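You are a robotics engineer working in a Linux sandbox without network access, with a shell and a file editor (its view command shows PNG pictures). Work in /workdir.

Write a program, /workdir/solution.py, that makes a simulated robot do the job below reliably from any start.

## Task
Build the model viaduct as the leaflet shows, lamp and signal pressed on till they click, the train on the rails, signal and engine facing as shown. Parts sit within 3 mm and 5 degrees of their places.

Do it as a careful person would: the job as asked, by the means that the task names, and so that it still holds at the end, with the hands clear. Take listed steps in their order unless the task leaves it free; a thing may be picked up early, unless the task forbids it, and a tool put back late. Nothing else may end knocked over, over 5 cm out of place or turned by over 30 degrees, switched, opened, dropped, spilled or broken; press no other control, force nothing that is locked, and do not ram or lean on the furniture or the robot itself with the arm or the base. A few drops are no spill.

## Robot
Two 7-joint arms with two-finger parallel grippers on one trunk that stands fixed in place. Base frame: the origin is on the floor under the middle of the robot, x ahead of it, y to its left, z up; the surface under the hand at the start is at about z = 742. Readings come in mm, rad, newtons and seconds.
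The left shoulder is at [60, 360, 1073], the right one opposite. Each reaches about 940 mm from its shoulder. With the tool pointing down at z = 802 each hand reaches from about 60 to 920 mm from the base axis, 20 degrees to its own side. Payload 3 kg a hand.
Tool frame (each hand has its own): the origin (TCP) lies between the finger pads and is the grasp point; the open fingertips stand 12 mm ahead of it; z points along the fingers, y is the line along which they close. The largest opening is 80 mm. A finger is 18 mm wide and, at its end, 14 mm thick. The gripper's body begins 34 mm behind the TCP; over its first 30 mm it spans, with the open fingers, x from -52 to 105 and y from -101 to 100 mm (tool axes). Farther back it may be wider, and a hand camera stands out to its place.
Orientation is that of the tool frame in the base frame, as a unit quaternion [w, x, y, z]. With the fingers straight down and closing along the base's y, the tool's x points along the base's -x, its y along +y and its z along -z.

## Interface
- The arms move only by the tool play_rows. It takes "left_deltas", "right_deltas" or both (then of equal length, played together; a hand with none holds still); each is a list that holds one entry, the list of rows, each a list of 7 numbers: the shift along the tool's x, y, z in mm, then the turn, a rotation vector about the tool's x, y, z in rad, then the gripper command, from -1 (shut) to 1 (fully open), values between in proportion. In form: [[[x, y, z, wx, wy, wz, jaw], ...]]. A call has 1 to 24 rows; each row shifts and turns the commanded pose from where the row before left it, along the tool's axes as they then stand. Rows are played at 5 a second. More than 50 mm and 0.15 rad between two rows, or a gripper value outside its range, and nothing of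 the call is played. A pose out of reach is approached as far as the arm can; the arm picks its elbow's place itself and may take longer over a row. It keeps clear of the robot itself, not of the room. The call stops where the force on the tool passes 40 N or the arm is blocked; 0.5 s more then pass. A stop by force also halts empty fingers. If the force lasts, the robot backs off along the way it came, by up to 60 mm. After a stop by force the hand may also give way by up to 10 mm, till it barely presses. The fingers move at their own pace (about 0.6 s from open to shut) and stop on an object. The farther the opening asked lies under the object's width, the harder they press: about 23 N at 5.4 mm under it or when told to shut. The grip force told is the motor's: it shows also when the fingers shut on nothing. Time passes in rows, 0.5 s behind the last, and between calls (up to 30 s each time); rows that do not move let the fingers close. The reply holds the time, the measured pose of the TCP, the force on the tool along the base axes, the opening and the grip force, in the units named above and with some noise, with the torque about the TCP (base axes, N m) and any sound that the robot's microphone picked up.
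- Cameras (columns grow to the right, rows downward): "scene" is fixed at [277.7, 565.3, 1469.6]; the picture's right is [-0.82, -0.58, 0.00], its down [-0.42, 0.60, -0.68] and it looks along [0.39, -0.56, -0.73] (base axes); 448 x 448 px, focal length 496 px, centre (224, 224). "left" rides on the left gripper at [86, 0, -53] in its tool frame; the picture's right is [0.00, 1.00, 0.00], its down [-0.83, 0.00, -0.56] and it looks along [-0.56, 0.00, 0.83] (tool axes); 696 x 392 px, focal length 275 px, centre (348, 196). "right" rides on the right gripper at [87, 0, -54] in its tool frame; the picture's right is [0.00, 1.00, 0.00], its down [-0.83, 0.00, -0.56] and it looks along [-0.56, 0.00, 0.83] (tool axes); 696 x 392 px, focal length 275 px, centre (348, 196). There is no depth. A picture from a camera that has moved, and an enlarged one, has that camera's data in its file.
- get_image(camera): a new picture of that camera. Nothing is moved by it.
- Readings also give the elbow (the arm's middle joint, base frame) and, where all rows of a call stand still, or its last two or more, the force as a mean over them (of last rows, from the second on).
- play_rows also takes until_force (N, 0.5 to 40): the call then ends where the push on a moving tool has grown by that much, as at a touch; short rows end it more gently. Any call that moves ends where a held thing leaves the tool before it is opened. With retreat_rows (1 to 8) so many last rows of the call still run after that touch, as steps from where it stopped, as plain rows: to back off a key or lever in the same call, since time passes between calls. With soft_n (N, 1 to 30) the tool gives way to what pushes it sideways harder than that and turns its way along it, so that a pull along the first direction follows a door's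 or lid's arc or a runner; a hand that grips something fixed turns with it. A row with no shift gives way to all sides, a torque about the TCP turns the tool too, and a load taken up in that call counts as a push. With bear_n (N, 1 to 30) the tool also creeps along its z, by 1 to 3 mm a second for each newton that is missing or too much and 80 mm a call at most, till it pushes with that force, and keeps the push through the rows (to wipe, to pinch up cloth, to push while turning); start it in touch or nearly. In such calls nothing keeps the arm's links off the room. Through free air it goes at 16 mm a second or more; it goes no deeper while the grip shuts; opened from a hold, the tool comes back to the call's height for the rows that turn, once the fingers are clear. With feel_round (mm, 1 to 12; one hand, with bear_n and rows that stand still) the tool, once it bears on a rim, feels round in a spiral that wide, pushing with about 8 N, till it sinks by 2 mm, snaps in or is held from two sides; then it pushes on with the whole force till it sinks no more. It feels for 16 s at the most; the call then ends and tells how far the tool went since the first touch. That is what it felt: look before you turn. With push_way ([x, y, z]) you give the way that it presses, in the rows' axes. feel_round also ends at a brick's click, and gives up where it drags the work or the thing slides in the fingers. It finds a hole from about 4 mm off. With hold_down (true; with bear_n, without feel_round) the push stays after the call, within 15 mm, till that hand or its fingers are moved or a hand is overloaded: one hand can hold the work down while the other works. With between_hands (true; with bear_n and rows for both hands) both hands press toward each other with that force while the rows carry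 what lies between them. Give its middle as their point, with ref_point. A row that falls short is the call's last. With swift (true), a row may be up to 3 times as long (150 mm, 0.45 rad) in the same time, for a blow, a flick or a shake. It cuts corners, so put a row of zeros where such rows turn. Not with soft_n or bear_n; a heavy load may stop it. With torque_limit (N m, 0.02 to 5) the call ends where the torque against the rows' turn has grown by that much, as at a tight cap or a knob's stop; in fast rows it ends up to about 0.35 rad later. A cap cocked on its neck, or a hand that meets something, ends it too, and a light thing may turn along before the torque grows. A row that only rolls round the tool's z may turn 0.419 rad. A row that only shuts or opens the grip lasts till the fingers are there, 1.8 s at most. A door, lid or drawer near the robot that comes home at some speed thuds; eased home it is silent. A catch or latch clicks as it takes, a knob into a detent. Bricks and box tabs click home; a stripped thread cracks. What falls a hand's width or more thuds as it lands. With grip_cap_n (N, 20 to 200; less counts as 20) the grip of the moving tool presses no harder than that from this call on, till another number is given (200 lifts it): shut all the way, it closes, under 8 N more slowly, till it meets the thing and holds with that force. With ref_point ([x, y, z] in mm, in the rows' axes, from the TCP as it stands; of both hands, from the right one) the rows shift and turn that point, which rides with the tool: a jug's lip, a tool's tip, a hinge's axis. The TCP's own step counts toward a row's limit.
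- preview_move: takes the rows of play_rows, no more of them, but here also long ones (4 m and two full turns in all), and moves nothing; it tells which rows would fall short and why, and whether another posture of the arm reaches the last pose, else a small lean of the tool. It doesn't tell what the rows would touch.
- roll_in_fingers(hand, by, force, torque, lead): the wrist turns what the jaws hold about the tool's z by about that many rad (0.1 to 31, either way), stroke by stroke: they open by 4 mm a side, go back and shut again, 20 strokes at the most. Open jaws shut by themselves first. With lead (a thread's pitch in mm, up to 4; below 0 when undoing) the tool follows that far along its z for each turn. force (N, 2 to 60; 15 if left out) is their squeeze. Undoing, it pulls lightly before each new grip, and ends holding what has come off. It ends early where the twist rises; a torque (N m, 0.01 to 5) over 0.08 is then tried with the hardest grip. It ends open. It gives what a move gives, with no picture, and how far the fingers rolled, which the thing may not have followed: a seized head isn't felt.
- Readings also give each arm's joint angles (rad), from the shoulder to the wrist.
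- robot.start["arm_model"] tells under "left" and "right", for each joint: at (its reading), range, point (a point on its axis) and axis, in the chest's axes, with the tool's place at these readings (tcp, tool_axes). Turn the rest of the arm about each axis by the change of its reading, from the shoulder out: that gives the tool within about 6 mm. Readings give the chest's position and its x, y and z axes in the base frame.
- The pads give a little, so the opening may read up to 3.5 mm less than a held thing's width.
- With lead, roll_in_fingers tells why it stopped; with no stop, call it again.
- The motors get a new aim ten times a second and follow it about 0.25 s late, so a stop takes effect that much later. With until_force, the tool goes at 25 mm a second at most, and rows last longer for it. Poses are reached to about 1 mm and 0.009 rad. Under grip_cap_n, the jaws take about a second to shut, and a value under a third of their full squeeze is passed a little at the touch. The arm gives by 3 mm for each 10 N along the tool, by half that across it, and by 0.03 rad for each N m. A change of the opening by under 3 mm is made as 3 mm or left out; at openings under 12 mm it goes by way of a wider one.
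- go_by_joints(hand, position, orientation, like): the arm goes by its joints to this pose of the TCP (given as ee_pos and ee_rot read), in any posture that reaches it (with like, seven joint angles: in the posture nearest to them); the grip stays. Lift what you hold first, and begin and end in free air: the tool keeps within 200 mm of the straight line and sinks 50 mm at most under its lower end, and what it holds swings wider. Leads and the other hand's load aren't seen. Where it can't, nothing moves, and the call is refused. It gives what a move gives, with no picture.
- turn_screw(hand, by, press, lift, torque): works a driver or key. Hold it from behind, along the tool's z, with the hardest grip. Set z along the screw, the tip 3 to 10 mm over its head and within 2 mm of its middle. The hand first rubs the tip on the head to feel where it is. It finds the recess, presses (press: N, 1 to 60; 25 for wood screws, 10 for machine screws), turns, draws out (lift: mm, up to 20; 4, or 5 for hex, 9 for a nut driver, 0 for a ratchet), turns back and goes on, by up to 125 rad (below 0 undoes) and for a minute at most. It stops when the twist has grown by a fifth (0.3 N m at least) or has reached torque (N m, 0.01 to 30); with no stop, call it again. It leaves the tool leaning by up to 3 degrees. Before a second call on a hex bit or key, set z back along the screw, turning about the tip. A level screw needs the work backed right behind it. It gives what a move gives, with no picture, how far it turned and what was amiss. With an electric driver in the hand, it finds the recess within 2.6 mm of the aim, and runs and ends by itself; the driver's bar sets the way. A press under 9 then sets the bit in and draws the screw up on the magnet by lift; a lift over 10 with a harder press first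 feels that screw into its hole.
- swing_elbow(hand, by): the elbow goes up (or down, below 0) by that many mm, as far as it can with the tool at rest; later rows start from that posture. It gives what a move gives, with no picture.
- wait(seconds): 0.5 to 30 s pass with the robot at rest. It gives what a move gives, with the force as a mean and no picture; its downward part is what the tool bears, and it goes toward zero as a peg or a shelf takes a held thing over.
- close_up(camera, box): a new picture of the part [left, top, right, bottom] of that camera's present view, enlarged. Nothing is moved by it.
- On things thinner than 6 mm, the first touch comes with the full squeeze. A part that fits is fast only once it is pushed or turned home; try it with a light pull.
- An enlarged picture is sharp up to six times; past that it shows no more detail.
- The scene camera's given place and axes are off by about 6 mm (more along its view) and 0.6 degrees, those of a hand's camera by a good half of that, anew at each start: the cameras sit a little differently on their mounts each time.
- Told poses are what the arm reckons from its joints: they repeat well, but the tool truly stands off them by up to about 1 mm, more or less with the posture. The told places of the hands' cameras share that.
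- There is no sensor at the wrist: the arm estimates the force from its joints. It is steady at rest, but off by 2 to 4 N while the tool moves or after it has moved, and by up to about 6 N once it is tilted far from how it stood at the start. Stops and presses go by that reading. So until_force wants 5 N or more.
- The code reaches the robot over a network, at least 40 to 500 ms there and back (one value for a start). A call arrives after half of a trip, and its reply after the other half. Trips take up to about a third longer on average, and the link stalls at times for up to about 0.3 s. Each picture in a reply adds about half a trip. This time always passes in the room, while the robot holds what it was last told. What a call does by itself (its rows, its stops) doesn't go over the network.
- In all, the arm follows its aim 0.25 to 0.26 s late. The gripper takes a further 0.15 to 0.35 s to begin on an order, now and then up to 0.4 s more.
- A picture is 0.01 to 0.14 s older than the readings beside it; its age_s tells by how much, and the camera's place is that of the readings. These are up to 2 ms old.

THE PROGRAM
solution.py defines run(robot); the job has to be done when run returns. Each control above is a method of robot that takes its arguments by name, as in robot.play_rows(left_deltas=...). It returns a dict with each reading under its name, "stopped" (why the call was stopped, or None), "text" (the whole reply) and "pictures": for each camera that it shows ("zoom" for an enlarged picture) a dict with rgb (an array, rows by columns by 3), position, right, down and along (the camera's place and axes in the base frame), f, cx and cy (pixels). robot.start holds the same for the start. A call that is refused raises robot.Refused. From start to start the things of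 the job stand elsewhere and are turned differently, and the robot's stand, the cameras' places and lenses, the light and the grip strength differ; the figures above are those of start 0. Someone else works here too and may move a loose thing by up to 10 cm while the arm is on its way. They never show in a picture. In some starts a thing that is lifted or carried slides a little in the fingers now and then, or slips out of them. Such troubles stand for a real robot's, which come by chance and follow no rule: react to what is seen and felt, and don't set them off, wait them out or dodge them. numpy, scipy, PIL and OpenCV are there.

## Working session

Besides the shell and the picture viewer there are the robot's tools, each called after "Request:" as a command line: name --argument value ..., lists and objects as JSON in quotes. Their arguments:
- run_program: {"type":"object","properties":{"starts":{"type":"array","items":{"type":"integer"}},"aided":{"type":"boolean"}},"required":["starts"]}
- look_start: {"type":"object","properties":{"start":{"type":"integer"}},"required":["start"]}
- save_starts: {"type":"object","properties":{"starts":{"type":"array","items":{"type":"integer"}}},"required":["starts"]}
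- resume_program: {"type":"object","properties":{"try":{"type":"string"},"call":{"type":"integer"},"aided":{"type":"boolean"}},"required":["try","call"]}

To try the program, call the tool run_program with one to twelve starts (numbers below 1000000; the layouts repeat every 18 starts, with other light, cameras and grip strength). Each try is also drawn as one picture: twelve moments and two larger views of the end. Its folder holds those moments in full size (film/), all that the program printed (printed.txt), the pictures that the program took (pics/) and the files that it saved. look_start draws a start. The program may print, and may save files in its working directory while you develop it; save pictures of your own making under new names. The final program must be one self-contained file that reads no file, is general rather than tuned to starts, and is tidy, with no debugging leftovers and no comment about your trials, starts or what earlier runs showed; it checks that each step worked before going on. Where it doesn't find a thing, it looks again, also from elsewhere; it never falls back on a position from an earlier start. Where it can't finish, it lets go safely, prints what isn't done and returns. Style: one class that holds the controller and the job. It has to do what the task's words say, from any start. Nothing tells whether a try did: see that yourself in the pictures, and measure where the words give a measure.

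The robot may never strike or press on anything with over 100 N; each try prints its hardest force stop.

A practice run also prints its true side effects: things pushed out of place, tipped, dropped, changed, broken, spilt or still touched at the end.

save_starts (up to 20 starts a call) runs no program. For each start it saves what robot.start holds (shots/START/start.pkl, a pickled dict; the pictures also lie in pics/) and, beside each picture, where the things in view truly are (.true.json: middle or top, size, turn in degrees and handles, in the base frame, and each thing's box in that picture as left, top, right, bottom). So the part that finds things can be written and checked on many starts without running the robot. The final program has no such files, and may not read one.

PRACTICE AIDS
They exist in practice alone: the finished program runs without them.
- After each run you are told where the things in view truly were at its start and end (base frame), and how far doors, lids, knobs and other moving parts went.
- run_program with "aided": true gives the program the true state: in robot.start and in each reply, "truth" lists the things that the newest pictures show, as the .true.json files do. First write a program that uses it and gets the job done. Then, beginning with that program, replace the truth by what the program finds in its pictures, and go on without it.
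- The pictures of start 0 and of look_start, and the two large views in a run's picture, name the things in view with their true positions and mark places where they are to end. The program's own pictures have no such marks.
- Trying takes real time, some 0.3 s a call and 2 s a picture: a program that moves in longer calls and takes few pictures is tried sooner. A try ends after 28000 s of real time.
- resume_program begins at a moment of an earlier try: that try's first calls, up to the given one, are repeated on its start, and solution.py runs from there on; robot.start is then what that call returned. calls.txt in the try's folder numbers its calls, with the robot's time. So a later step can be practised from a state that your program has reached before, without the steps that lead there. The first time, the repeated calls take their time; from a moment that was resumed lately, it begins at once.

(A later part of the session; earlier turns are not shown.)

```bash
cd /workdir && cat src/00_head.py src/20_kit.py && sed -n 1,120p src/50_grasp.py
```

```text
"""Builds the model viaduct: finds the parts with the hand cameras and puts them in, step by step."""
from collections import Counter
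from contextlib import suppress
from functools import cache, partial
from itertools import combinations, islice, product, repeat
from types import SimpleNamespace

import cv2
import numpy as np
from scipy import ndimage
from scipy.optimize import least_squares
from scipy.spatial import ConvexHull, cKDTree
from scipy.spatial.transform import Rotation

TABLE_Z = 742.0
X, Y, Z = np.eye(3)
ELBOW_UP = np.array([0.0, 0.2, 0.0, 1.9, 0.0, 1.0, 0.0])
STRETCHED_ELBOW = 0.47


# ---------------------------------------------------------------- poses (4 x 4, mm)

def pose(position=(0, 0, 0), rotation=None):
    out = np.eye(4)
    out[:3, 3] = position
    if rotation is not None:
        out[:3, :3] = rotation
    return out


def turn(axis, degrees):
    return Rotation.from_rotvec(np.asarray(axis, float) * np.radians(degrees)).as_matrix()


def inverse(frame):
    return pose(-frame[:3, :3].T @ frame[:3, 3], frame[:3, :3].T)


def apply(frame, points):
    return np.asarray(points, float) @ frame[:3, :3].T + frame[:3, 3]


def shifted(frame, shift):
    return pose(frame[:3, 3] + shift, frame[:3, :3])


def twisted(frame, twist, about):
    """The frame turned by the rotation vector twist[3:] about a point, then shifted by twist[:3]."""
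    rotation = Rotation.from_rotvec(twist[3:]).as_matrix()
    return pose(about + twist[:3] - rotation @ about, rotation) @ frame


def rotation_between(a, b):
    """Rotation vector that takes frame a's axes to frame b's."""
    return Rotation.from_matrix(b[:3, :3] @ a[:3, :3].T).as_rotvec()


def twist_between(a, b):
    """Shift and rotation vector that take frame a to frame b."""
    return np.r_[b[:3, 3] - a[:3, 3], rotation_between(a, b)]


def angle_between(a, b):
    return np.degrees(np.linalg.norm(rotation_between(a, b)))


def unit(vectors):
    return vectors / np.maximum(np.linalg.norm(vectors, axis=-1, keepdims=True), 1e-9)


def upright_like(frame, other):
    """The frame turned about its own z to head the way the other does."""
    x = other[:3, 0] @ frame[:3, :3]
    return frame @ pose(rotation=turn(Z, np.degrees(np.arctan2(x[1], x[0]))))


def nearest_on_way(poses, frame):
    """The pose on the way through the poses that is nearest to the frame."""
    weight = np.repeat([1.0, 30.0], 3)
    candidates = []
    for a, b in zip(poses, poses[1:]):
        row, done = twist_between(a, b) * weight, twist_between(a, frame) * weight
        part = row * np.clip(row @ done / max(row @ row, 1e-9), 0, 1)
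        candidates.append((np.linalg.norm(done - part), twisted(a, part / weight, a[:3, 3])))
    return min(candidates, key=lambda item: item[0])[1]
# ---------------------------------------------------------------- the kit
# Each part's origin is the middle of its underside; x runs along the viaduct and z up.

def base_solids():
    solids = [block(270, 120, (0, 7), 'black'), box((-18, 18), (-60, 60), (7, 8.2), 'water')]
    for side in (-1, 1):
        xs = sorted((18 * side, 135 * side))
        pockets = [(35 * side, 0, 24.8, 40.8), (107 * side, 0, 28.8, 40.8)] + [(-70, -44, 30.8, 20.8)] * (side < 0)
        solids.append(box(xs, (-60, 60), (7, 10), 'earth', 'cream'))
        solids += plate(xs, (-60, 60), (10, 16), pockets, 'earth', 'grass')
    return solids


def pier_solids():
    return [block(24, 40, (0, 4.8), 'stone', chamfer=(1.2, 0)), block(19.8, 35.8, (4.8, 50), 'brick'),
            block(28, 44, (50, 54), 'stone', 'cream'), *plate((-14, 14), (-22, 22), (54, 59), [(0, 0, 20.8, 36.8)], 'stone')]


def abutment_solids():
    return [block(28, 40, (0, 4.6), 'stone', chamfer=(1.2, 0)), block(23.8, 35.8, (4.6, 50), 'brick'),
            box((-16, 14), (-22, 22), (50, 54), 'stone', 'pit'),
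            *plate((-16, 14), (-22, 22), (54, 59), [(-6.9, 0, 11, 36.8)], 'stone'),
            block(13, 35.9, (59, 90), 'brick', at=(5.45, 0)), block(13, 35.9, (90, 94), 'stone', at=(5.45, 0), chamfer=(0, 1.2))]


def hut_solids():
    roof = [(x, y, z) for x in (-15.4, 15.4) for y, z in ((-10.8, 22.2), (10.8, 22.2), (0, 31.1))]
    return [block(30, 20, (0, 6), 'earth', chamfer=(1, 0)), block(29.6, 19.9, (6, 22.2), 'wall'),
            block(5.4, 20.1, (6, 19), 'door'), solid(roof, 'wall', 'slate')]


def arch_solids():
    solids = [*plate((-34.55, 34.55), (-18, 18), (34.1, 40), [(0, 0, 17.6, 17.6)], 'red')]
    vault = [(25 * np.cos(a), 5 + 25 * np.sin(a)) for a in np.radians(np.linspace(0, 180, 9))]
    for (x0, z0), (x1, z1) in zip(vault, vault[1:]):
        solids.append(solid([(x, y, z) for y in (-17.9, 17.9) for x, low in ((x0, z0), (x1, z1)) for z in (low, 34.1)], 'brick'))
    for side in (-1, 1):
        solids.append(block(9.5, 36, (0, 4.9), 'stone', at=(29.75 * side, 0), chamfer=(1.2, 0)))
        solids.append(block(9.5, 35.8, (4.9, 34.1), 'brick', at=(29.75 * side, 0)))
    return solids


def deck_solids():
    pockets = [(0, 0, 200.8, 25), (0, 21.5, 170.8, 8.6), (0, -21.5, 170.8, 8.6)]
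    return [*(block(16, 16, (0, 5), 'stone', at=(x, 0), chamfer=(1.2, 0)) for x in (-70, 0, 70)),
            block(242, 58.2, (5, 11), 'stone', 'cream'), *plate((-121, 121), (-29.1, 29.1), (11, 15), pockets, 'stone'),
            *(lathe([(2.5, 15), (2.5, 20.3), (1.4, 22)], 'brass', (x, 21.5), 12) for x in (-103, 103))]


def track_solids():
    return [block(200, 24.2, (0, 9), 'ballast', chamfer=(1.2, 0)),
            *(block(200, 2.1, (9, 11.5), 'black', 'steel', at=(0, y)) for y in (-8.1, 8.1))]


def parapet_solids():
    return [block(170, 7.9, (0, 16.4), 'brick', chamfer=(1, 0)), block(170, 8.2, (16.4, 18.4), 'stone')]


def post_foot(paint):
    return [solid(lathe([(7.5, 0), (7.5, 8)], paint).points @ turn(Z, 22.5), paint), lathe([(7.5, 8), (7.5, 13), (2.9, 16)], paint)]


def lamp_solids():
    return [*post_foot('dark green'), lathe([(2.45, 16), (2, 38)], 'dark green'),
            lathe([(2.6, 38), (4.7, 45)], 'glass'), lathe([(5.2, 45), (0.8, 49)], 'dark green')]


def signal_solids():
    return [*post_foot('white'), lathe([(2.45, 16), (2, 51.5)], 'white'), lathe([(2.6, 51.5), (0.3, 55.5)], 'black'),
            *(box(xs, (-3.2, -2), (43.6, 48.2), paint) for xs, paint in (((-15, -12), 'scarlet'), ((-12, -9.6), 'white'), ((-9.6, 2.6), 'scarlet')))]


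def wheels(xs):
    return [solid([(x + 6 * np.cos(a), y + side, 6 + 6 * np.sin(a)) for a in np.radians(range(0, 360, 30)) for side in (-1.2, 1.2)], 'black')
            for x in xs for y in (-7.5, 7.5)]


def wagon_solids():
    return [block(43.8, 23.9, (9.2, 12.6), 'black'), block(44.2, 23.9, (12.6, 26.4), 'yellow', 'load'), *wheels((-11, 11)),
            *(block(1, 22.2, (6.3, 12.5), 'scarlet', at=(x, 0)) for x in (-21.8, 21.8))]


def engine_solids():
    roof = [(x, side * y, z) for x in (-25.9, -8.9) for side in (-1, 1) for y, z in ((12.4, 36.3), (6.5, 38.7))]
    return [block(52.6, 24, (10.8, 13.6), 'black'), block(30, 12.6, (4, 10.8), 'black'), *wheels((-13, 13)),
            box((-24.7, -9.9), (-12.3, 12.3), (13.6, 36.3), 'green'), solid(roof, 'black'),
            box((-9.9, 14), (-12, 12), (13.6, 23.9), 'green'), lathe([(7.6, -9.9), (7.6, 18)], 'green', (0, 23.2), 12, True),
            lathe([(7.6, 18), (7.6, 24.7)], 'black', (0, 23.2), 12, True),
            lathe([(3.8, 29), (3.8, 33.2), (1.9, 35.2)], 'brass', (4, 0)), lathe([(2.2, 29), (2.9, 39)], 'black', (21.2, 0)),
            *(block(0.7, 22.1, (7.8, 13.5), 'scarlet', at=(x, 0)) for x in (-26.65, 26.65))]


def resting_poses(form, symmetry):
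    """The ways a shape can lie on a flat top, each as a pose with the shape's centre over the origin."""
    hulls = [ConvexHull(s.points) for s in form.solids]
    mass_centre = np.average([h.points.mean(0) for h in hulls], axis=0, weights=[h.volume for h in hulls])
    facets = ConvexHull(form.corners).equations
    heights = -(facets[:, :3] @ mass_centre + facets[:, 3])
    downs = []
    for down in (-Z, X, -X, Y, -Y, Z):
        for _ in range(20):
            down = facets[np.argmax(facets[:, :3] @ down / heights), :3]
        sole = form.corners[form.corners @ down > (form.corners @ down).max() - 0.3]
        steady = np.ptp(sole, axis=0).max() > 0.25 * np.ptp(form.corners @ down)
        if steady and all(down @ twin[:3, :3] @ other < 0.95 for other in downs for twin in symmetry):
            downs.append(down)
    return [lowered(form, down) for down in downs]


def leaning_poses(form, symmetry):
    """Poses in which a shape stands on one of its edges, as it does when it leans on something."""
    downs = []
    for axis, angle in product((X, Y, Z), np.arange(0, 360, 22.5)):
        down = turn(axis, angle) @ np.roll(axis, 1)
        low = np.ptp(form.corners @ down) < 105
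        if low and angle % 90 and all(down @ twin[:3, :3] @ other < 0.98 for other in downs for twin in symmetry):
            downs.append(down)
    return [lowered(form, down) for down in downs]


def lowered(form, down):
    """The pose in which one of a shape's directions points down, with its centre over the origin and its lowest point at zero."""
    rotation = Rotation.align_vectors([-Z], [down])[0].as_matrix()
    middle = rotation @ form.centre
    return pose((-middle[0], -middle[1], -(form.corners @ rotation[2]).min()), rotation)


def make_kind(name, solids, fold=1, spacing=4.0):
    """A kind of part: its shape, the turns about z that leave it looking the same, and its ways to lie."""
    kind = shape(solids, spacing)
    kind.name = name
    kind.symmetry = [pose(rotation=turn(Z, 360 * i / fold)) for i in range(fold)]
    kind.rests = resting_poses(kind, kind.symmetry)
    kind.leanings = leaning_poses(kind, kind.symmetry)
    kind.pinches = cache(partial(pinches_of, kind))
    return kind


def make_kit():
    kinds = [make_kind('base', base_solids(), spacing=5),
             make_kind('abutment', abutment_solids()), make_kind('pier', pier_solids(), 2),
             make_kind('hut', hut_solids(), 2, 3), make_kind('arch', arch_solids(), 2),
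             make_kind('deck', deck_solids()), make_kind('track', track_solids(), 2),
             make_kind('parapet', parapet_solids(), 2), make_kind('lamp', lamp_solids(), 8, 2.5),
             make_kind('signal', signal_solids(), spacing=2.5), make_kind('wagon', wagon_solids(), 2, 3),
             make_kind('engine', engine_solids(), spacing=3)]
    return {kind.name: kind for kind in kinds}


# The leaflet's steps in their order: the part, its place on the base, and its turn about z there.
STEPS = [('abutment', (-107, 0, 10), 180), ('abutment', (107, 0, 10), 0), ('pier', (-35, 0, 10), 0), ('pier', (35, 0, 10), 0),
         ('hut', (-70, -44, 10), 0), ('arch', (-70, 0, 64), 0), ('arch', (70, 0, 64), 0), ('arch', (0, 0, 64), 0),
         ('deck', (0, 0, 99), 0), ('track', (0, 0, 110), 0), ('parapet', (0, 21.5, 109), 0), ('parapet', (0, -21.5, 109), 0),
         ('lamp', (-103, 21.5, 114), 0), ('signal', (103, 21.5, 114), 0), ('wagon', (-36, 0, 119.6), 0), ('engine', (36, 0, 119.6), 0)]
POSTS = ('lamp', 'signal')
TRAIN = ('wagon', 'engine')


# ---------------------------------------------------------------- the hand, in the tool frame

def finger_solids(gap, grown=0.0):
    """Pad, slanting shank and root of both fingers."""
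    sections = [(9, [(12, 0, 14.5), (-8, 0, 15.5)]), (10, [(-6, 8, 14.5), (-23, 17, 26.5)]),
                (10.5, [(-23, 10.5, 26.5), (-36, 10.5, 26.5)])]
    return [solid([(a * (half + grown), side * (gap / 2 + y), z + grown * (z > 0)) for a in (-1, 1)
                   for z, inner, outer in levels for y in (inner - grown, outer + grown)], 'black')
            for side in (-1, 1) for half, levels in sections]


def hand_body_solids():
    """Palm, the box on its back, the camera on its stalk, and the wrist."""
    camera = [(75, -66), (92, -48), (113, -62), (97, -84), (30, -98), (30, -85)]
    return [solid([(a * x, b * y, z) for x, y, z in ((20, 101, -34), (32, 104, -102)) for a in (-1, 1) for b in (-1, 1)], 'white'),
            box((-52, -20), (-17, 17), (-84, -44), 'black'),
            solid([(x, y, z) for x, z in camera for y in (-16, 16)], 'black'),
            lathe([(52, -270), (50, -100)], 'white'), box((0, 80), (-80, 80), (-160, -110), 'white')]


@cache
def fingers(gap, grown=0.0):
    return body(finger_solids(gap, grown))


@cache
def hand_skin(gap):
    return np.vstack([shape(hand_body_solids(), 12).skin, shape(finger_solids(gap), 6).skin])


HAND_BODY = body(hand_body_solids())
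LENS = np.array([86.0, 0.0, -53.0])
# ---------------------------------------------------------------- grasps and ways

# Per kind, best first: the axis along which the jaws close, the middle of the gripped faces, the width there,
# how far the fingertips reach past that middle, and how far toward the camera a long part is taken off its middle.
GRIPS = {
    'abutment': [(X, (5.45, 0, 76), 13, 9, 0), (Y, (5.45, 0, 76), 35.9, 9, 0), (Y, (-1, 0, 54.5), 44, 8, 0),
                 (X, (-1, 0, 54.5), 30, 8, 0), (Y, (0, 0, 30), 35.8, 8, 0), (X, (0, 0, 30), 23.8, 8, 0)],
    'pier': [(Y, (0, 0, 54.5), 44, 9, 0), (X, (0, 0, 54.5), 28, 9, 0), (Y, (0, 0, 30), 35.8, 7, 0), (X, (0, 0, 30), 19.8, 9, 0)],
    'hut': [(X, (0, 0, 17), 30, 8, 0), (Y, (0, 0, 17), 20.5, 8, 0)],
    'arch': [(Y, (0, 0, 34), 36, 10, 0), (X, (0, 0, 27), 69, 8, 0), (Y, (0, 0, 27), 36, 9, 24), (Y, (0, 0, 27), 36, 9, -24)],
    'deck': [(Y, (0, 0, 10), 58.2, 7, 18), (Y, (0, 0, 10), 58.2, 7, 0), (Y, (0, 0, 10), 58.2, 7, 34)],
    'track': [(Y, (0, 0, 7), 24.2, 2.2, 30), (Y, (0, 0, 7), 24.2, 2.2, 45), (Y, (0, 0, 7), 24.2, 2.2, 15)],
    'parapet': [(Y, (0, 0, 15.5), 8.2, 3, 18), (Y, (0, 0, 15.5), 8.2, 3, 34), (Y, (0, 0, 15.5), 8.2, 3, 0)],
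    'wagon': [(Y, (0, 0, 19), 23.9, 6, 0), (X, (0, 0, 18), 44.4, 6, 0)],
    'engine': [(Y, (-3, 0, 20), 24.2, 7, 0), (X, (0, 0, 20), 53.5, 7, 0)],
}
POST_WIDTH = 4.6
MOST_ROLL = 0.55
RELIEF_CORNER = np.array([-100, -900])


def make_grasp(frame, width, cost, from_top=False):
    """A grasp: the tool's pose in the part's frame, the width held, the opening to come and go with, and a cost.

    'taking' is the tool's pose before the fingers shut; it differs where they are to turn the part as they do.
    """
    return SimpleNamespace(frame=frame, taking=frame, width=width, opening=min(80, max(17, round(width + 9))),
                           cost=cost, from_top=from_top)


def grasp_from(axis, angle, middle, width, depth, ahead=0, cost=0.0):
    """The grasp that closes along an axis and comes from an angle about it off the part's top."""
    approach = turn(axis, angle) @ -Z
    rotation = np.column_stack([np.cross(axis, approach), axis, approach])
    cosine = max(abs(approach[2]), np.hypot(*approach[:2]))
    tips = middle + ahead * np.sign(rotation[0, 0]) * X + approach * (depth - 9 * np.sqrt(max(0, 1 - cosine ** 2))) / cosine
    return make_grasp(pose(tips - 12 * approach, rotation), width, cost, approach[2] < -0.85)


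def grasps_of(kind, frame):
    """The usual grasps of a part, which now has the given pose, in which the hand touches it with the pads alone."""
    grasps = [grasp_from(side * axis, side * angle, middle, width, depth, ahead, 0.4 * rank)
              for rank, (axis, middle, width, depth, ahead) in enumerate(GRIPS.get(kind.name, ()))
              for side in (1, -1) for angle in range(0, 360, 15)]
    if kind.name in POSTS:
        grasps += [grasp_from(turn(Z, heading) @ Y, angle, 27 * Z, POST_WIDTH, 10.2)
                   for heading in range(0, 360, 45) for angle in (0, -15, 15, -30, 30)]
        if frame[2, 2] < 0.7:
            grasps += grasps_of_lying_post(frame[2, :3])
    return [grasp for grasp in grasps if gap_between(HAND_BODY, grasp.frame, kind.skin, 4) > 3
            and gap_between(fingers(round(grasp.width) + 3), grasp.frame, kind.skin, 1) > 0.05]


def grasps_of_lying_post(up):
    """By the shaft, by the foot, and askew by the shaft so that the post swings round between the pads."""
    grasps = []
    for axis, side in product(unit(np.cross(Z, up)) * [[1], [-1]], (1, -1)):
        grasps += [grasp_from(axis, side * angle, 6 * Z, 15, 4) for angle in (45, 60, 75, 90)]
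        for angle, z in product((*range(54, 67, 3), 75, 90), (26, 30, 34)):
            grasps.append(grasp_from(axis, side * angle, z * Z, POST_WIDTH, 3.6))
            grasps[-1].opening += 22 * (angle < 70)
        for angle, skew in product((60, 70, 80), (-60, -45, -30, 30, 45, 60)):
            grasp = grasp_from(axis, side * angle, 29 * Z, POST_WIDTH, 3.6, cost=9 + abs(skew) / 12)
            grasp.taking = twisted(grasp.frame, np.r_[0, 0, 0, np.radians(skew) * up], 29 * Z)
            grasp.opening = round(24 + 0.6 * abs(skew))
            grasps.append(grasp)
    return grasps


def pinches_of(kind):
    """Makeshift grasps: between any two opposite faces, from all round, anywhere along the part, deep and shallow."""
    grasps, fine = [], face_samples(kind.solids, kind.planes, 2.0)
    for axis, angle in product((X, Y, Z), range(0, 360, 5)):
        approach = turn(axis, angle) @ np.roll(axis, 1)
        rotation = np.column_stack([np.cross(axis, approach), axis, approach])
        skin, faces, facing = kind.skin @ rotation, fine.points @ rotation, fine.normals @ axis
        for lever in (0, -4, 4, -8, 8, -13, 13, -20, 20, -30, 30, -42, 42, -54, 54):
            x = kind.centre @ rotation[:, 0] + lever
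            strip, near = skin[np.abs(skin[:, 0] - x) < 10], np.abs(faces[:, 0] - x) < 8.5
            flanks = [faces[near & (sign * facing > 0.95)] for sign in (-1, 1)]
            for tips in strip[:, 2].min() + np.array([5, 9, 14, 20, 28]) if len(strip) else ():
                sides = np.sort(strip[strip[:, 2] < tips + 0.5, 1])[[0, -1]]
                touched = [flank[(np.abs(flank[:, 1] - y) < 1) & (np.abs(flank[:, 2] - tips + 10) < 9.5)] for flank, y in zip(flanks, sides)]
                area, width = 4 * min(map(len, touched)), sides[1] - sides[0]
                if area > 20 and width < 72 and np.linalg.norm((touched[0].mean(0) - touched[1].mean(0))[::2]) < 4:
                    frame = pose(rotation @ (x, sides.mean(), tips - 12), rotation)
                    reach = np.linalg.norm((touched[0].mean(0) - kind.centre @ rotation)[::2])
                    grasps += [make_grasp(tool, width, 1.5 + reach / 25 + 120 / area) for tool in (frame, frame * (-1, -1, 1, 1))]
    return grasps


def ways_to_lie(kind):
    """The poses, about the origin, in which a part can safely be left on the table."""
    return [rest @ twin for rest in kind.rests for twin in kind.symmetry[:1 if abs(rest[2, 2]) > 0.9 else None]
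            if (kind.corners @ rest[2, :3]).max() + rest[2, 3] < 100]


def best_for_each_move(kind, grasps, costs):
    """The best few grasps for each move between places, given by their rows of costs, and the part's ways to lie."""
    lying = [posture_costs(kind, shifted(rest, TABLE_Z * Z), grasps) for rest in ways_to_lie(kind)]
    own = np.array([grasp.cost for grasp in grasps])
    totals = (a + b + own for a, b in combinations([*costs, *lying], 2))
    return [grasps[i] for i in sorted({i for total in totals for i in np.argsort(total)[:4] if np.isfinite(total[i])})]


def way_off(tool):
    """The direction nearest to straight up in which the open fingers slide off a part."""
    return unit(Z - tool[:3, 1] * tool[2, 1])


def crowding(tool, opening, cloud):
    """What it costs that the hand comes near the cloud on its way down to a pose; infinite if it may touch."""
    cost = 0.0
    for form, least, ample, rises in ((HAND_BODY, 3, 15, (0, 30)), (fingers(opening), 0.3, 5, (0, 12, 28))):
        gap = ample
        for rise in rises:
            gap = gap_between(form, shifted(tool, rise * way_off(tool)), cloud, gap)
            if gap < least:
                return np.inf
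        cost += 4 * (1 - gap / ample) ** 2
```

```bash
cd /workdir && cat src/10_solids.py && cat lg.sh && cat ed.py && ls runs | tail -30
```

```text
# ---------------------------------------------------------------- shapes made of convex solids

def solid(points, paint, top=None):
    """Convex hull of the points; 'top' is the paint of the faces that look up."""
    points = np.array(points, float)
    planes = []
    for plane in ConvexHull(points).equations:
        if not any(np.allclose(plane, other, atol=1e-4) for other in planes):
            planes.append(plane)
    planes = np.array(planes)
    on_plane = np.abs(points @ planes[:, :3].T + planes[:, 3]) < 1e-3
    edges = []
    for f, g in combinations(range(len(planes)), 2):
        shared = np.flatnonzero(on_plane[:, f] & on_plane[:, g])
        if len(shared) == 2:
            edges.append((*shared, f, g))
    paints = [top if top and plane[2] > 0.6 else paint for plane in planes]
    return SimpleNamespace(points=points, planes=planes, edges=edges, on_plane=on_plane, paints=paints)


def box(xs, ys, zs, paint, top=None):
    return solid(list(product(xs, ys, zs)), paint, top)


def block(length, width, zs, paint, top=None, at=(0, 0), chamfer=(0, 0)):
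    """Upright box about a centre, with its lower and upper edges chamfered."""
    levels = [(zs[0] + chamfer[0], 0), (zs[1] - chamfer[1], 0)]
    levels += [(z, cut) for z, cut in zip(zs, chamfer) if cut]
    return solid([(at[0] + a * (length / 2 - cut), at[1] + b * (width / 2 - cut), z)
                  for z, cut in levels for a in (-1, 1) for b in (-1, 1)], paint, top)


def lathe(profile, paint, at=(0, 0), sides=8, along_x=False):
    """Body turned from (radius, height) pairs about an upright axis, or about one along x at (y, z)."""
    angles = (np.arange(sides) + 0.5) * 2 * np.pi / sides
    points = np.array([(at[0] + r * np.cos(a), at[1] + r * np.sin(a), h) for r, h in profile for a in angles])
    return solid(points[:, [2, 0, 1]] if along_x else points, paint)


def plate(xs, ys, zs, pockets, paint, top=None):
    """Slab with rectangular holes (x, y, length, width) through it, as a list of boxes."""
    cuts = sorted({*xs, *(x + s * length / 2 for x, _, length, _ in pockets for s in (-1, 1))})
    boxes = []
    for x0, x1 in zip(cuts, cuts[1:]):
        stops = sorted([*ys] + [y + s * width / 2 for x, y, length, width in pockets for s in (-1, 1)
                                if abs((x0 + x1) / 2 - x) < length / 2])
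        boxes += [box((x0, x1), span, zs, paint, top) for span in zip(stops[::2], stops[1::2])
                  if span[1] - span[0] > 0.01]
    return boxes


def stack_planes(solids):
    planes = np.zeros((len(solids), max(len(s.planes) for s in solids), 4))
    planes[..., 3] = -1e6
    for row, s in zip(planes, solids):
        row[:len(s.planes)] = s.planes
    return planes


def clearance(planes, points):
    """Distance of each point from each solid: below zero inside, somewhat too small near corners."""
    flat = planes.reshape(-1, 4)
    return (points @ flat[:, :3].T + flat[:, 3]).reshape(len(points), *planes.shape[:2]).max(2)


def hidden(planes, points, eye, skin=0.25):
    """Which points have a solid between them and the eye."""
    flat = planes.reshape(-1, 4)
    size = (len(points), *planes.shape[:2])
    ray = unit(eye - points)
    height = ((points + skin * ray) @ flat[:, :3].T + flat[:, 3] + 0.02).reshape(size)
    slope = (ray @ flat[:, :3].T).reshape(size)
    crossing = -height / np.where(np.abs(slope) < 1e-9, 1e-9, slope)
    enter = np.where(slope <= -1e-9, crossing, 0).max(2).clip(0)
    leave = np.where(slope > -1e-9, crossing, np.inf).min(2)
    return (enter < np.minimum(leave, np.linalg.norm(eye - points, axis=1)[:, None])).any(1)


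def edge_samples(solids, planes, spacing):
    """Short pieces of the edges that show: middle, half length as a vector, both face normals, crispness."""
    def occupant(points):
        inside = clearance(planes, points) < 0
        return np.where(inside.any(1), inside.argmax(1), -1)

    rows, source = [], []
    for number, s in enumerate(solids):
        for i, j, f, g in s.edges:
            a, b = s.points[i], s.points[j]
            count = max(1, round(np.linalg.norm(b - a) / spacing))
            share = (np.arange(count) + 0.5) / count
            middles = a + np.outer(share, b - a)
            normals = s.planes[[f, g], :3]
            buried, seamless, repainted = np.ones(count, bool), np.zeros(count, bool), np.zeros(count, bool)
            for face, normal, other in ((f, *normals), (g, *normals[::-1])):
                onward = 0.2 * unit(other - normal * (other @ normal))
                covered = occupant(middles - onward + 0.05 * normal) >= 0
                buried &= covered
                beyond = occupant(middles + onward - 0.05 * normal)
                flush = (beyond >= 0) & (occupant(middles + onward + 0.05 * normal) < 0) & ~covered
                for k in np.flatnonzero(flush):
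                    neighbour = solids[beyond[k]]
                    same = neighbour.paints[np.argmax(neighbour.planes[:, :3] @ normal)] == s.paints[face]
                    seamless[k] |= same or beyond[k] < number
                    repainted[k] |= not same
            crisp = 1.0 if s.paints[f] != s.paints[g] else 0.5 * (normals[0] @ normals[1] < 0.5)
            for k in np.flatnonzero(~buried & ~seamless):
                rows.append([*middles[k], *(b - a) * 0.42 / count, *normals.ravel(), max(crisp, repainted[k])])
                source.append((number, i, j, share[k]))
    rows = np.array(rows)
    return SimpleNamespace(points=rows[:, :3], half=rows[:, 3:6], normals=rows[:, 6:12].reshape(-1, 2, 3),
                           crisp=rows[:, 12], source=source)


def face_samples(solids, planes, spacing):
    """Evenly strewn points of the outer surface, shuffled, with normal and paint."""
    random = np.random.default_rng(0)
    points, normals, paints = [], [], []
    for s in solids:
        for f, plane in enumerate(s.planes):
            corners = s.points[s.on_plane[:, f]]
            u = unit(corners[1] - corners[0])
            axes = np.array([u, np.cross(plane[:3], u)])
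            flat = (corners - corners[0]) @ axes.T
            grid = np.array(list(product(*(np.arange(low + spacing * random.random(), high, spacing)
                                           for low, high in zip(flat.min(0), flat.max(0)))))).reshape(-1, 2)
            spots = corners[0] + grid @ axes
            spots = spots[(spots @ s.planes[:, :3].T + s.planes[:, 3]).max(1) < 1e-3]
            spots = spots[clearance(planes, spots + 0.1 * plane[:3]).min(1) > 0]
            points += list(spots)
            normals += [plane[:3]] * len(spots)
            paints += [s.paints[f]] * len(spots)
    order = random.permutation(len(points))
    return SimpleNamespace(points=np.array(points)[order], normals=np.array(normals)[order], paints=np.array(paints)[order])


def body(solids):
    """Just enough of a shape to block a view or bump into things."""
    corners = np.vstack([s.points for s in solids])
    low, high = corners.min(0), corners.max(0)
    return SimpleNamespace(solids=solids, planes=stack_planes(solids), corners=corners, low=low, high=high,
                           centre=(low + high) / 2, radius=np.linalg.norm(high - low) / 2)


def shape(solids, spacing):
    """A body with samples of its edges and faces, so that it can be fitted to pictures."""
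    form = body(solids)
    form.edges = edge_samples(solids, form.planes, spacing)
    form.faces = face_samples(solids, form.planes, spacing * 0.8)
    form.skin = np.vstack([form.corners, form.edges.points, face_samples(solids, form.planes, spacing * 1.1).points])
    form.members = [(form, pose())]
    return form


def assembly(members):
    """Several (shape, pose) pairs as one shape, good for fitting its edges."""
    def gathered(field, moved):
        return np.concatenate([moved(frame, getattr(form.edges, field)) for form, frame in members])

    def turned(frame, vectors):
        return vectors @ frame[:3, :3].T

    edges = SimpleNamespace(points=gathered('points', apply), half=gathered('half', turned),
                            normals=gathered('normals', turned), crisp=gathered('crisp', lambda _, crisp: crisp))
    low, high = edges.points.min(0), edges.points.max(0)
    return SimpleNamespace(edges=edges, members=members, centre=(low + high) / 2, radius=np.linalg.norm(high - low) / 2)


def gap_between(form, frame, cloud, limit):
    """The least distance, up to the limit, from a shape to a cloud of points."""
    local = (cloud - frame[:3, 3]) @ frame[:3, :3]
    for axis in (2, 0, 1):
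        local = local[(local[:, axis] > form.low[axis] - limit) & (local[:, axis] < form.high[axis] + limit)]
    return min(limit, clearance(form.planes, local).min()) if len(local) else limit


def height_over_table(form, frames):
    """The height of a shape's lowest corner, for one pose or an array of them."""
    return (frames[..., 2, :3] @ form.corners.T).min(-1) + frames[..., 2, 3] - TABLE_Z


def farthest_apart(form, a, b):
    """How far any corner of a shape lies apart in two poses."""
    return np.linalg.norm(apply(a, form.corners) - apply(b, form.corners), axis=1).max()


def sits_at(kind, frame, goal):
    """Whether a part sits at a pose, or at one that looks the same. A long part's ends, which are in a pocket, are hard to see."""
    if kind.name == 'lamp':
        goal = upright_like(goal, frame)
    miss = apply(inverse(goal) @ frame, kind.centre) - kind.centre
    near = np.linalg.norm(miss * (0.4 if kind.radius > 70 else 1, 1, 1)) < 2.7
    return near and min(angle_between(frame, goal @ twin) for twin in kind.symmetry) < 4.5


def nearest_twin(kind, goal, frame):
    """Of the poses in which a part looks as it does at the goal, the one nearest to a given pose."""
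    return min((goal @ twin for twin in kind.symmetry), key=partial(angle_between, frame))
#!/bin/bash
# lg.sh run [from-call] [to-call]
awk -v a=${2:-0} -v b=${3:-99999} '{ if (match($0,/ c[0-9]+\]/)) c=substr($0,RSTART+2,RLENGTH-3)+0; if (c>=a && c<=b) print }' /workdir/runs/$1/log.txt | grep -v '^    ' | sed -E "s/\{'until_force': ([0-9.]+)\}/UF\1/; s/stopped in row ([0-9]+) \((left|right) hand\)/STOP\1/; s/: the force on the tool changed.*as[a-z ]*//; s/^\[[0-9]+s /[/; s/ +/ /g" | cut -c1-${W:-200}
import re
def sub(f,a,b,n=1):
    s=open(f).read(); assert s.count(a)>=1,(f,a); s=s.replace(a,b) if n==0 else s.replace(a,b,n); open(f,'w').write(s)
def redef(f,name,new):
    """replace a top-level function or a method by name"""
    s=open(f).read(); m=re.search(r'^( *)def '+name+r'\(',s,re.M); assert m,name; ind=m.group(1)
    e=re.compile(r'\n\n+(?= {0,%d}[^ \n])'%len(ind)).search(s,m.end()); end=e.start() if e else len(s)
    open(f,'w').write(s[:m.start()]+new.strip('\n')+(s[end:] if e else '\n'))
H,S,K,T,F,A,G,J=('src/'+n+'.py' for n in ('00_head','10_solids','20_kit','30_fit','35_find','40_arm','50_grasp','60_job'))
027_start37
028_start37
029_start30
029_start37
029_start40
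029_start44
029_start47
029_start50
029_start53
030_start30
030_start47
031_start37
031_start40
031_start41
031_start45
031_start46
031_start48
032_start37
032_start46
032_start51
032_start52
032_start54
032_start55
033_start51
033_start54
033_start56
033_start57
033_start58
033_start59
033_start60
```

```bash
cd /workdir && W=170 ./lg.sh 033_start54 | grep -n -E 'parapet' | head -40; ls runs/033_start54
```

```text
35:[c47] found parapet 0.86 <750.1,-282.4,741.6 yaw176.8 tilt0.7>
36:[c47] found parapet 0.75 <587.8,-253.2,742.5 yaw106.5 tilt2.5>
321:[c252] PLAN parapet right cost 6.27 w 8.20 lean 15 15 from <750.1,-282.4,741.6 yaw176.8 tilt0.7> to slot
324:[c255] loose v65 parapet 0.78 <753.2,-282.8,742.9 yaw176.8 tilt1.1> d [ 3.2 -0.5 1.3] [0.1 0.8 0. ]
331:[c262] load v66 parapet 0.69 <611.6,-64.9,877.5 yaw-89.6 tilt2.4> d [-0.4 -0.9 -2.2] [ 2.7 0.1 -0.1]
335:[c265] load v67 parapet 0.85 <666.1,-15.0,862.9 yaw-89.5 tilt0.5> d [-0.1 -0.5 0.2] [0. 0.2 0. ]
343:[c270] built v68 parapet 0.93 <665.9,-16.2,853.4 yaw-89.3 tilt0.9> d [ 0.9 -1.5 1.1] [-0.7 0. 0.1]
345:[c270] PLAN parapet right cost 6.29 w 8.20 lean 15 15 from <587.8,-253.2,742.5 yaw106.5 tilt2.5> to slot
347:[c272] loose v69 parapet 1.03 <587.9,-253.7,743.6 yaw106.6 tilt2.5> d [ 0.1 -0.5 1.1] [-0.4 -0.1 0.1]
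353:[c278] load v70 parapet 0.76 <568.9,-63.6,879.6 yaw90.6 tilt0.8> d [-0. 1.5 -1.3] [1.1 0.1 0.2]
357:[c281] load v71 parapet 0.77 <623.5,-15.9,863.7 yaw89.8 tilt1.5> d [ 0.1 -0.5 1.1] [-0.5 0.2 -0.1]
365:[c286] built v72 parapet 0.78 <623.0,-12.2,850.9 yaw90.3 tilt0.1> d [ 0. 2.5 -0.5] [ 0.2 -0.1 -0.1]
492:[c381] built v88 parapet 0.65 <666.7,-17.5,852.4 yaw-89.0 tilt0.4> d [ 1.2 -1.9 0.2] [-0.6 0.1 0.8]
493:[c381] built v87 parapet 0.87 <623.0,-15.8,851.1 yaw-90.0 tilt0.9> d [ 0.3 -0.1 -1.3] [-0.3 -1.1 -0.1]
502:[c386] built v89 parapet 0.65 <666.6,-19.5,852.0 yaw-89.1 tilt1.1> d [ 1.2 -3.2 -0.5] [-0.5 0.9 0.9]
503:[c386] built v90 parapet 0.86 <622.9,-16.1,851.2 yaw-90.1 tilt0.6> d [ 0.3 0. -1.5] [-0.1 -0.8 -0.1]
533:[c407] built v94 parapet 0.65 <666.6,-17.6,852.1 yaw-88.9 tilt0.4> d [ 1.3 -1.9 -0.2] [-0.2 0.1 1. ]
534:[c407] built v93 parapet 0.87 <622.8,-15.9,851.2 yaw-90.0 tilt1.0> d [ 0.3 -0. -1.3] [-0.4 -1.1 -0.1]
542:[c412] built v95 parapet 0.59 <665.7,-17.4,853.7 yaw-89.1 tilt1.4> d [ 0.5 -1. 0.7] [-0.3 1.3 0.9]
543:[c412] built v96 parapet 0.89 <623.0,-16.4,851.3 yaw-90.0 tilt0.8> d [ 0.4 0. -1.8] [-0.3 -0.9 -0.1]
552:[c418] built v98 parapet 0.58 <623.0,-15.6,851.0 yaw-90.0 tilt0.6> d [ 0. -0.4 0.3] [ 0. -1. -0.2]
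592:[c453] built v108 parapet 0.68 <666.2,-17.7,852.8 yaw-89.4 tilt1.0> d [ 0.7 -1.9 0.8] [-1.1 0.5 0.4]
593:[c453] built v107 parapet 0.91 <623.0,-15.8,851.0 yaw-89.9 tilt0.8> d [ 0.2 -0.1 -1.1] [-0.3 -1. -0.1]
601:[c458] built v109 parapet 0.68 <665.4,-18.2,854.8 yaw-89.4 tilt1.5> d [ 0.1 -2. 1.4] [-1. 1.2 0.6]
602:[c458] built v110 parapet 0.86 <622.8,-15.9,852.4 yaw-89.9 tilt1.0> d [ 0.2 0.1 -1.1] [ 0.1 -0.9 0. ]
664:[c502] built v120 parapet 0.84 <623.0,-15.9,851.0 yaw-90.0 tilt0.8> d [ 0.2 -0.1 -1.1] [-0.4 -1. -0.1]
674:[c507] built v123 parapet 0.90 <622.8,-16.2,851.7 yaw-90.0 tilt1.0> d [ 0.3 -0.2 -1.5] [-0.3 -1.2 -0. ]
calls.txt
film
film.png
log.txt
pics
printed.txt
rec.pkl
solution.py
```

```bash
cd /workdir && W=200 ./lg.sh 033_start54 255 290; for r in runs/03[0-3]_* runs/029_*; do b=$(basename $r); echo -n "$b: "; W=200 ./lg.sh $b | awk '/PLAN/{k=$3} /landed/{printf "%s:%s ", substr(k,1,3), $3}'; echo; done
```

```text
[c255] loose v65 parapet 0.78 <753.2,-282.8,742.9 yaw176.8 tilt1.1> d [ 3.2 -0.5 1.3] [0.1 0.8 0. ]
[c256] play r 4 UF10 t=540 [ 750.7 -283.1 804.5] err [-0. -1. 0.1] 0.08 F [0.7, -0.8, 1.4] gap 16.80 el 1247 
[c257] play r 10 UF7 t=543 [ 750.3 -283. 769. ] err [-0.4 -0.6 -0.4] 0.08 F [0.0, -0.1, 0.6] gap 16.80 el 1225 
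[c258] play r 1 t=544 [ 750.3 -282.9 769.2] err [-0.4 -0.5 -0.2] 0.08 F [0.5, 0.2, 1.4] gap 7.00 el 1225 
[c259] play r 5 t=546 [ 749.6 -282.5 794.1] err [-1. 0.1 -0.2] 0.08 F [0.7, 2.5, -1.9] gap 7.00 el 1241 
[c260] play r 24 t=552 [ 579.3 -118. 893.7] err [ 0. 1.6 -0. ] 0.24 F [-1.4, 2.2, -3.2] gap 7.00 el 1346 
[c261] play r 5 t=553 [611.4 -67. 905.9] err [ 0.6 0.7 -1.3] 0.24 F [-0.6, 1.7, -2.6] gap 7.00 el 1326 
[c262] load v66 parapet 0.69 <611.6,-64.9,877.5 yaw-89.6 tilt2.4> d [-0.4 -0.9 -2.2] [ 2.7 0.1 -0.1]
[c262] site v66 asm 0.85 <643.9,-15.4,743.1 yaw-89.5 tilt0.3> d [ 0. -0. 0.] [-0. -0.1 -0. ]
[c263] play r 7 t=556 [666.4 -15.8 903. ] err [ 0.9 0.2 -0.7] 0.29 F [-1.7, 1.7, -1.6] gap 7.00 el 1281 
[c264] play r 5 UF10 t=558 [666.2 -15.7 891.3] err [ 0.6 0.3 -0.3] 0.21 F [1.2, 1.8, -2.8] gap 7.00 el 1277 
[c265] load v67 parapet 0.85 <666.1,-15.0,862.9 yaw-89.5 tilt0.5> d [-0.1 -0.5 0.2] [0. 0.2 0. ]
[c265] site v67 asm 0.84 <643.9,-15.1,743.2 yaw-89.4 tilt0.2> d [-0. 0.2 0.1] [ 0.1 -0.1 0.1]
[c265] miss [1.4 0.5 0.5]
[c266] play r 1 UF10 t=560 [665.2 -16. 890.9] err [ 0.9 -0.5 0.5] 0.48 F [-0.3, 2.0, -2.0] gap 7.00 el 1278 
[c267] play r 11 UF7 t=562 [665.4 -15.7 880.3] err [ 1.1 -0.2 1.9] 0.31 F [-0.1, 1.0, 1.8] gap 7.00 el 1273 
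[c267] landed -0.61
[c268] play r 1 t=564 [665.3 -15.8 880.3] err [ 1. -0.3 1.9] 0.31 F [1.0, 1.7, -2.1] gap 17.20 el 1274 
[c269] play r 7 t=566 [664.3 -16. 922.6] err [ 0.1 -0.4 -1.8] 0.31 F [-1.2, 2.2, -1.0] gap 17.20 el 1291 
[c270] built v68 parapet 0.93 <665.9,-16.2,853.4 yaw-89.3 tilt0.9> d [ 0.9 -1.5 1.1] [-0.7 0. 0.1]
[c270] state 273
[c270] PLAN parapet right cost 6.29 w 8.20 lean 15 15 from <587.8,-253.2,742.5 yaw106.5 tilt2.5> to slot
[c271] play r 12 t=570 [ 584.1 -257.2 819.8] err [-1.3 -0.2 1. ] 0.34 F [-0.5, 0.3, -1.7] gap 17.20 el 1324 
[c272] loose v69 parapet 1.03 <587.9,-253.7,743.6 yaw106.6 tilt2.5> d [ 0.1 -0.5 1.1] [-0.4 -0.1 0.1]
[c273] play r 4 UF10 t=572 [ 585.2 -257.2 805.5] err [-0.9 -0.1 0.5] 0.46 F [1.0, 3.2, -2.3] gap 17.20 el 1315 
[c274] play r 10 UF7 t=574 [ 586.4 -256.9 771. ] err [-1.2 -0.2 1. ] 0.46 F [-0.1, 1.9, -2.4] gap 17.20 el 1293 
[c275] play r 1 t=576 [ 586.4 -257. 771. ] err [-1.2 -0.3 1. ] 0.46 F [-0.7, 1.6, -1.4] gap 7.00 el 1293 
[c276] play r 5 t=578 [ 586.7 -256.8 795.3] err [-0.4 0. -0.1] 0.44 F [-0.8, 1.8, -2.7] gap 7.00 el 1309 
[c277] play r 20 t=583 [568.4 -67.9 908.4] err [ 0.8 0.5 -0.1] 0.27 F [-1.2, 1.4, -2.8] gap 7.00 el 1346 
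[c278] load v70 parapet 0.76 <568.9,-63.6,879.6 yaw90.6 tilt0.8> d [-0. 1.5 -1.3] [1.1 0.1 0.2]
[c278] site v70 asm 0.65 <644.1,-16.0,743.0 yaw-89.7 tilt0.6> d [ 0.1 -0. -0.3] [-0. -0.1 0.3]
[c279] play r 7 t=586 [622.7 -18.2 903.4] err [ 0.5 0.7 -0.4] 0.34 F [-0.6, 0.9, -1.4] gap 7.00 el 1309 
[c280] play r 5 UF10 t=588 [622.7 -19.2 892.1] err [ 0.5 -0.4 -0. ] 0.48 F [1.0, -0.3, -2.2] gap 7.00 el 1304 
[c281] load v71 parapet 0.77 <623.5,-15.9,863.7 yaw89.8 tilt1.5> d [ 0.1 -0.5 1.1] [-0.5 0.2 -0.1]
[c281] site v71 asm 0.66 <644.4,-15.2,742.4 yaw-89.7 tilt0.3> d [ 0.2 0.1 -0.1] [ 0.1 -0.2 0.2]
[c281] miss [1.5 1.3 3. ]
[c282] play r 1 UF10 t=589 [621.8 -18.1 888.8] err [ 0.3 0. -0.4] 0.63 F [-0.5, 1.3, -1.7] gap 7.00 el 1303 
[c283] play r 11 UF7 t=592 [622.4 -18. 879.5] err [0.9 0.1 0. ] 0.61 F [-2.5, 0.8, -0.7] gap 7.00 el 1299 STOP11
[c283] landed -0.19
[c284] play r 1 t=594 [622.4 -18. 879.5] err [0.9 0.1 0. ] 0.61 F [-2.4, 1.0, -0.9] gap 17.20 el 1299 
[c285] play r 7 t=596 [622.1 -17.6 924.3] err [ 0.6 0.5 -0.2] 0.52 F [-1.7, 0.7, -2.7] gap 17.20 el 1316 
[c286] built v72 parapet 0.78 <623.0,-12.2,850.9 yaw90.3 tilt0.1> d [ 0. 2.5 -0.5] [ 0.2 -0.1 -0.1]
[c286] state 319
[c286] PLAN lamp right cost 28.87 w 15 lean 4 4 from <732.9,-241.4,749.6 yaw-8.6 tilt93.5> to <413.9,-19.2,748.0 yaw-128.6 tilt93.5>
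[c287] play r 1 t=601 [622.1 -17.6 924.2] err [ 0.4 0.3 -0.2] 0.61 F [-1.6, 0.6, -2.7] gap 24.00 el 1316 
[c288] play r 19 t=606 [ 725.6 -241.5 807.9] err [-0.9 -1. 0.7] 0.53 F [-1.3, 1.1, -0.4] gap 24.00 el 1255 
[c289] loose v73 lamp 0.96 <733.8,-241.9,750.6 yaw-6.2 tilt94.7> d [ 1. -0.5 0.5] [ 0. -1.2 -0.1]
[c290] play r 4 UF10 t=608 [ 725.4 -241.5 793.2] err [-1.8 -0.4 0.2] 0.37 F [-0.4, 3.1, 1.2] gap 24.00 el 1249 
030_start30: abu:1.21 abu:0.12 pie:6.23 pie:6.03 pie:6.13 pie:6.23 pie:0.13 pie:-0.53 hut:6.08 hut:5.87 hut:4.48 hut:5.78 hut:5.77 hut:5.93 hut:5.93 hut:-0.06 arc:0.61 arc:-0.13 arc:0.51 dec:4.46 dec:4.47 dec:-0.54 tra:1.68 tra:1.77 tra:-0.92 par:1.60 par:1.50 par:1.51 par:1.50 par:4.65 par:4.64 par:4.66 par:0.37 wag:1.59 wag:1.37 eng:-0.48 wag:-0.16 
030_start47: abu:0.65 abu:-0.40 pie:6.39 pie:6.39 pie:6.19 pie:6.39 pie:0.19 pie:-0.10 hut:0.04 arc:-0.27 arc:0.07 arc:-0.13 dec:-0.10 tra:1.18 tra:1.17 tra:-1.52 par:0.51 par:1.72 par:0.91 par:1.01 par:-0.58 wag:2.25 wag:2.33 wag:2.36 wag:2.26 wag:0.43 eng:-1.11 
031_start37: abu:1.00 abu:0.33 pie:0.38 pie:0.12 hut:-0.50 arc:0.47 arc:0.20 arc:0.24 dec:0.04 
031_start40: abu:0.53 abu:0.43 pie:-0.10 pie:0.50 hut:-0.28 arc:0.54 arc:0.24 arc:0.78 dec:0.00 tra:-0.72 par:0.52 par:3.13 par:0.42 par:0.52 par:-1.66 wag:0.25 eng:0.40 
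031_start41: abu:1.02 abu:1.09 pie:0.38 pie:-0.69 hut:0.18 arc:-0.46 arc:-0.44 arc:-0.25 dec:-0.28 tra:0.17 par:-0.78 par:-0.55 wag:0.65 eng:-0.79 
031_start45: abu:0.14 abu:0.54 pie:-0.16 pie:-0.34 hut:0.40 arc:-0.34 arc:-0.01 arc:0.17 dec:-0.17 tra:0.04 par:-1.06 par:0.05 wag:-0.14 eng:0.22 
031_start46: abu:-0.08 
031_start48: abu:1.79 abu:0.00 pie:0.36 pie:-0.17 hut:0.32 arc:0.67 arc:-0.01 arc:-0.74 dec:0.20 tra:0.12 par:0.36 par:0.50 wag:0.94 eng:-0.07 
032_start37: abu:0.25 abu:0.92 pie:0.16 pie:-0.38 hut:0.26 arc:0.07 arc:0.22 arc:-0.75 dec:0.79 dec:0.49 dec:5.58 dec:-0.51 tra:0.97 tra:2.57 tra:1.68 tra:1.37 par:0.63 par:1.94 par:0.92 par:0.83 par:-0.24 wag:0.49 eng:0.25 
032_start46: abu:0.63 abu:-0.27 pie:-0.34 pie:0.71 hut:0.65 arc:0.05 arc:0.13 arc:0.67 dec:-1.31 tra:0.27 par:-1.89 par:-0.50 wag:-0.19 eng:-0.23 
032_start51: abu:0.13 abu:1.39 pie:0.56 pie:0.25 
032_start52: abu:0.27 abu:1.74 pie:0.56 pie:0.21 hut:0.90 arc:-0.12 arc:0.05 arc:0.20 dec:-0.80 tra:0.14 par:-0.45 par:2.89 par:2.88 par:5.10 par:5.08 par:7.80 par:-0.01 wag:1.69 eng:-0.25 
032_start54: abu:-0.04 abu:-0.04 pie:0.81 pie:-0.02 hut:-0.23 arc:-0.57 arc:-0.55 arc:-0.36 dec:0.16 tra:-1.42 par:0.15 hut:0.37 
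032_start55: abu:0.25 abu:1.13 pie:-0.28 pie:0.32 hut:-0.39 arc:-0.46 arc:-0.16 arc:-0.56 dec:-0.51 tra:-0.02 par:0.39 par:1.26 par:2.15 par:0.67 par:0.96 wag:0.32 eng:-0.19 
033_start51: abu:0.38 abu:-0.10 pie:0.11 pie:-0.30 hut:0.42 arc:0.14 arc:-0.31 arc:0.23 dec:-0.79 tra:0.22 par:-1.28 par:0.63 par:3.33 par:3.14 par:0.53 lam:0.64 sig:2.22 wag:0.03 eng:0.62 
033_start54: abu:0.33 abu:1.76 pie:0.30 pie:0.25 hut:1.99 arc:-0.22 arc:-0.71 arc:-0.07 dec:0.49 tra:-0.99 par:-0.61 par:-0.19 lam:0.27 sig:1.70 wag:1.99 eng:-0.97 
033_start56: abu:0.27 abu:0.26 pie:0.47 pie:0.32 hut:0.13 arc:0.19 arc:-0.32 arc:0.09 dec:0.96 dec:1.18 dec:6.15 dec:1.26 tra:-0.24 par:-0.16 par:-1.42 lam:0.17 sig:0.74 wag:1.00 eng:0.97 
033_start57: abu:0.57 abu:-0.18 pie:-0.28 pie:-0.51 hut:0.08 arc:0.41 arc:0.06 arc:0.36 dec:-0.36 tra:-0.67 par:0.34 par:-0.02 lam:0.19 sig:1.20 wag:0.05 eng:0.43 
033_start58: abu:0.20 abu:0.64 pie:-0.23 pie:0.84 hut:0.06 arc:0.37 arc:0.55 arc:-0.56 dec:-1.26 tra:0.24 par:5.13 par:4.84 par:2.92 par:0.75 par:-0.30 lam:-0.99 sig:1.30 wag:1.25 eng:-1.40 
033_start59: abu:5.52 abu:6.12 abu:6.02 abu:5.62 abu:0.12 abu:0.07 pie:0.30 pie:-0.20 hut:0.57 arc:0.77 arc:-0.31 arc:-0.26 dec:0.16 tra:0.14 par:0.44 par:-0.78 lam:1.35 sig:1.68 wag:0.45 eng:-0.04 
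033_start60: abu:0.86 abu:0.57 pie:-0.16 pie:0.02 hut:0.49 arc:0.13 arc:-0.22 arc:0.63 dec:0.09 tra:0.23 par:-1.97 par:3.30 par:3.30 par:-0.70 lam:-1.43 sig:1.14 wag:-0.15 eng:-1.09 
029_start30: 
029_start37: 
029_start40: 
029_start44: 
029_start47: 
029_start50: 
029_start53: 
```

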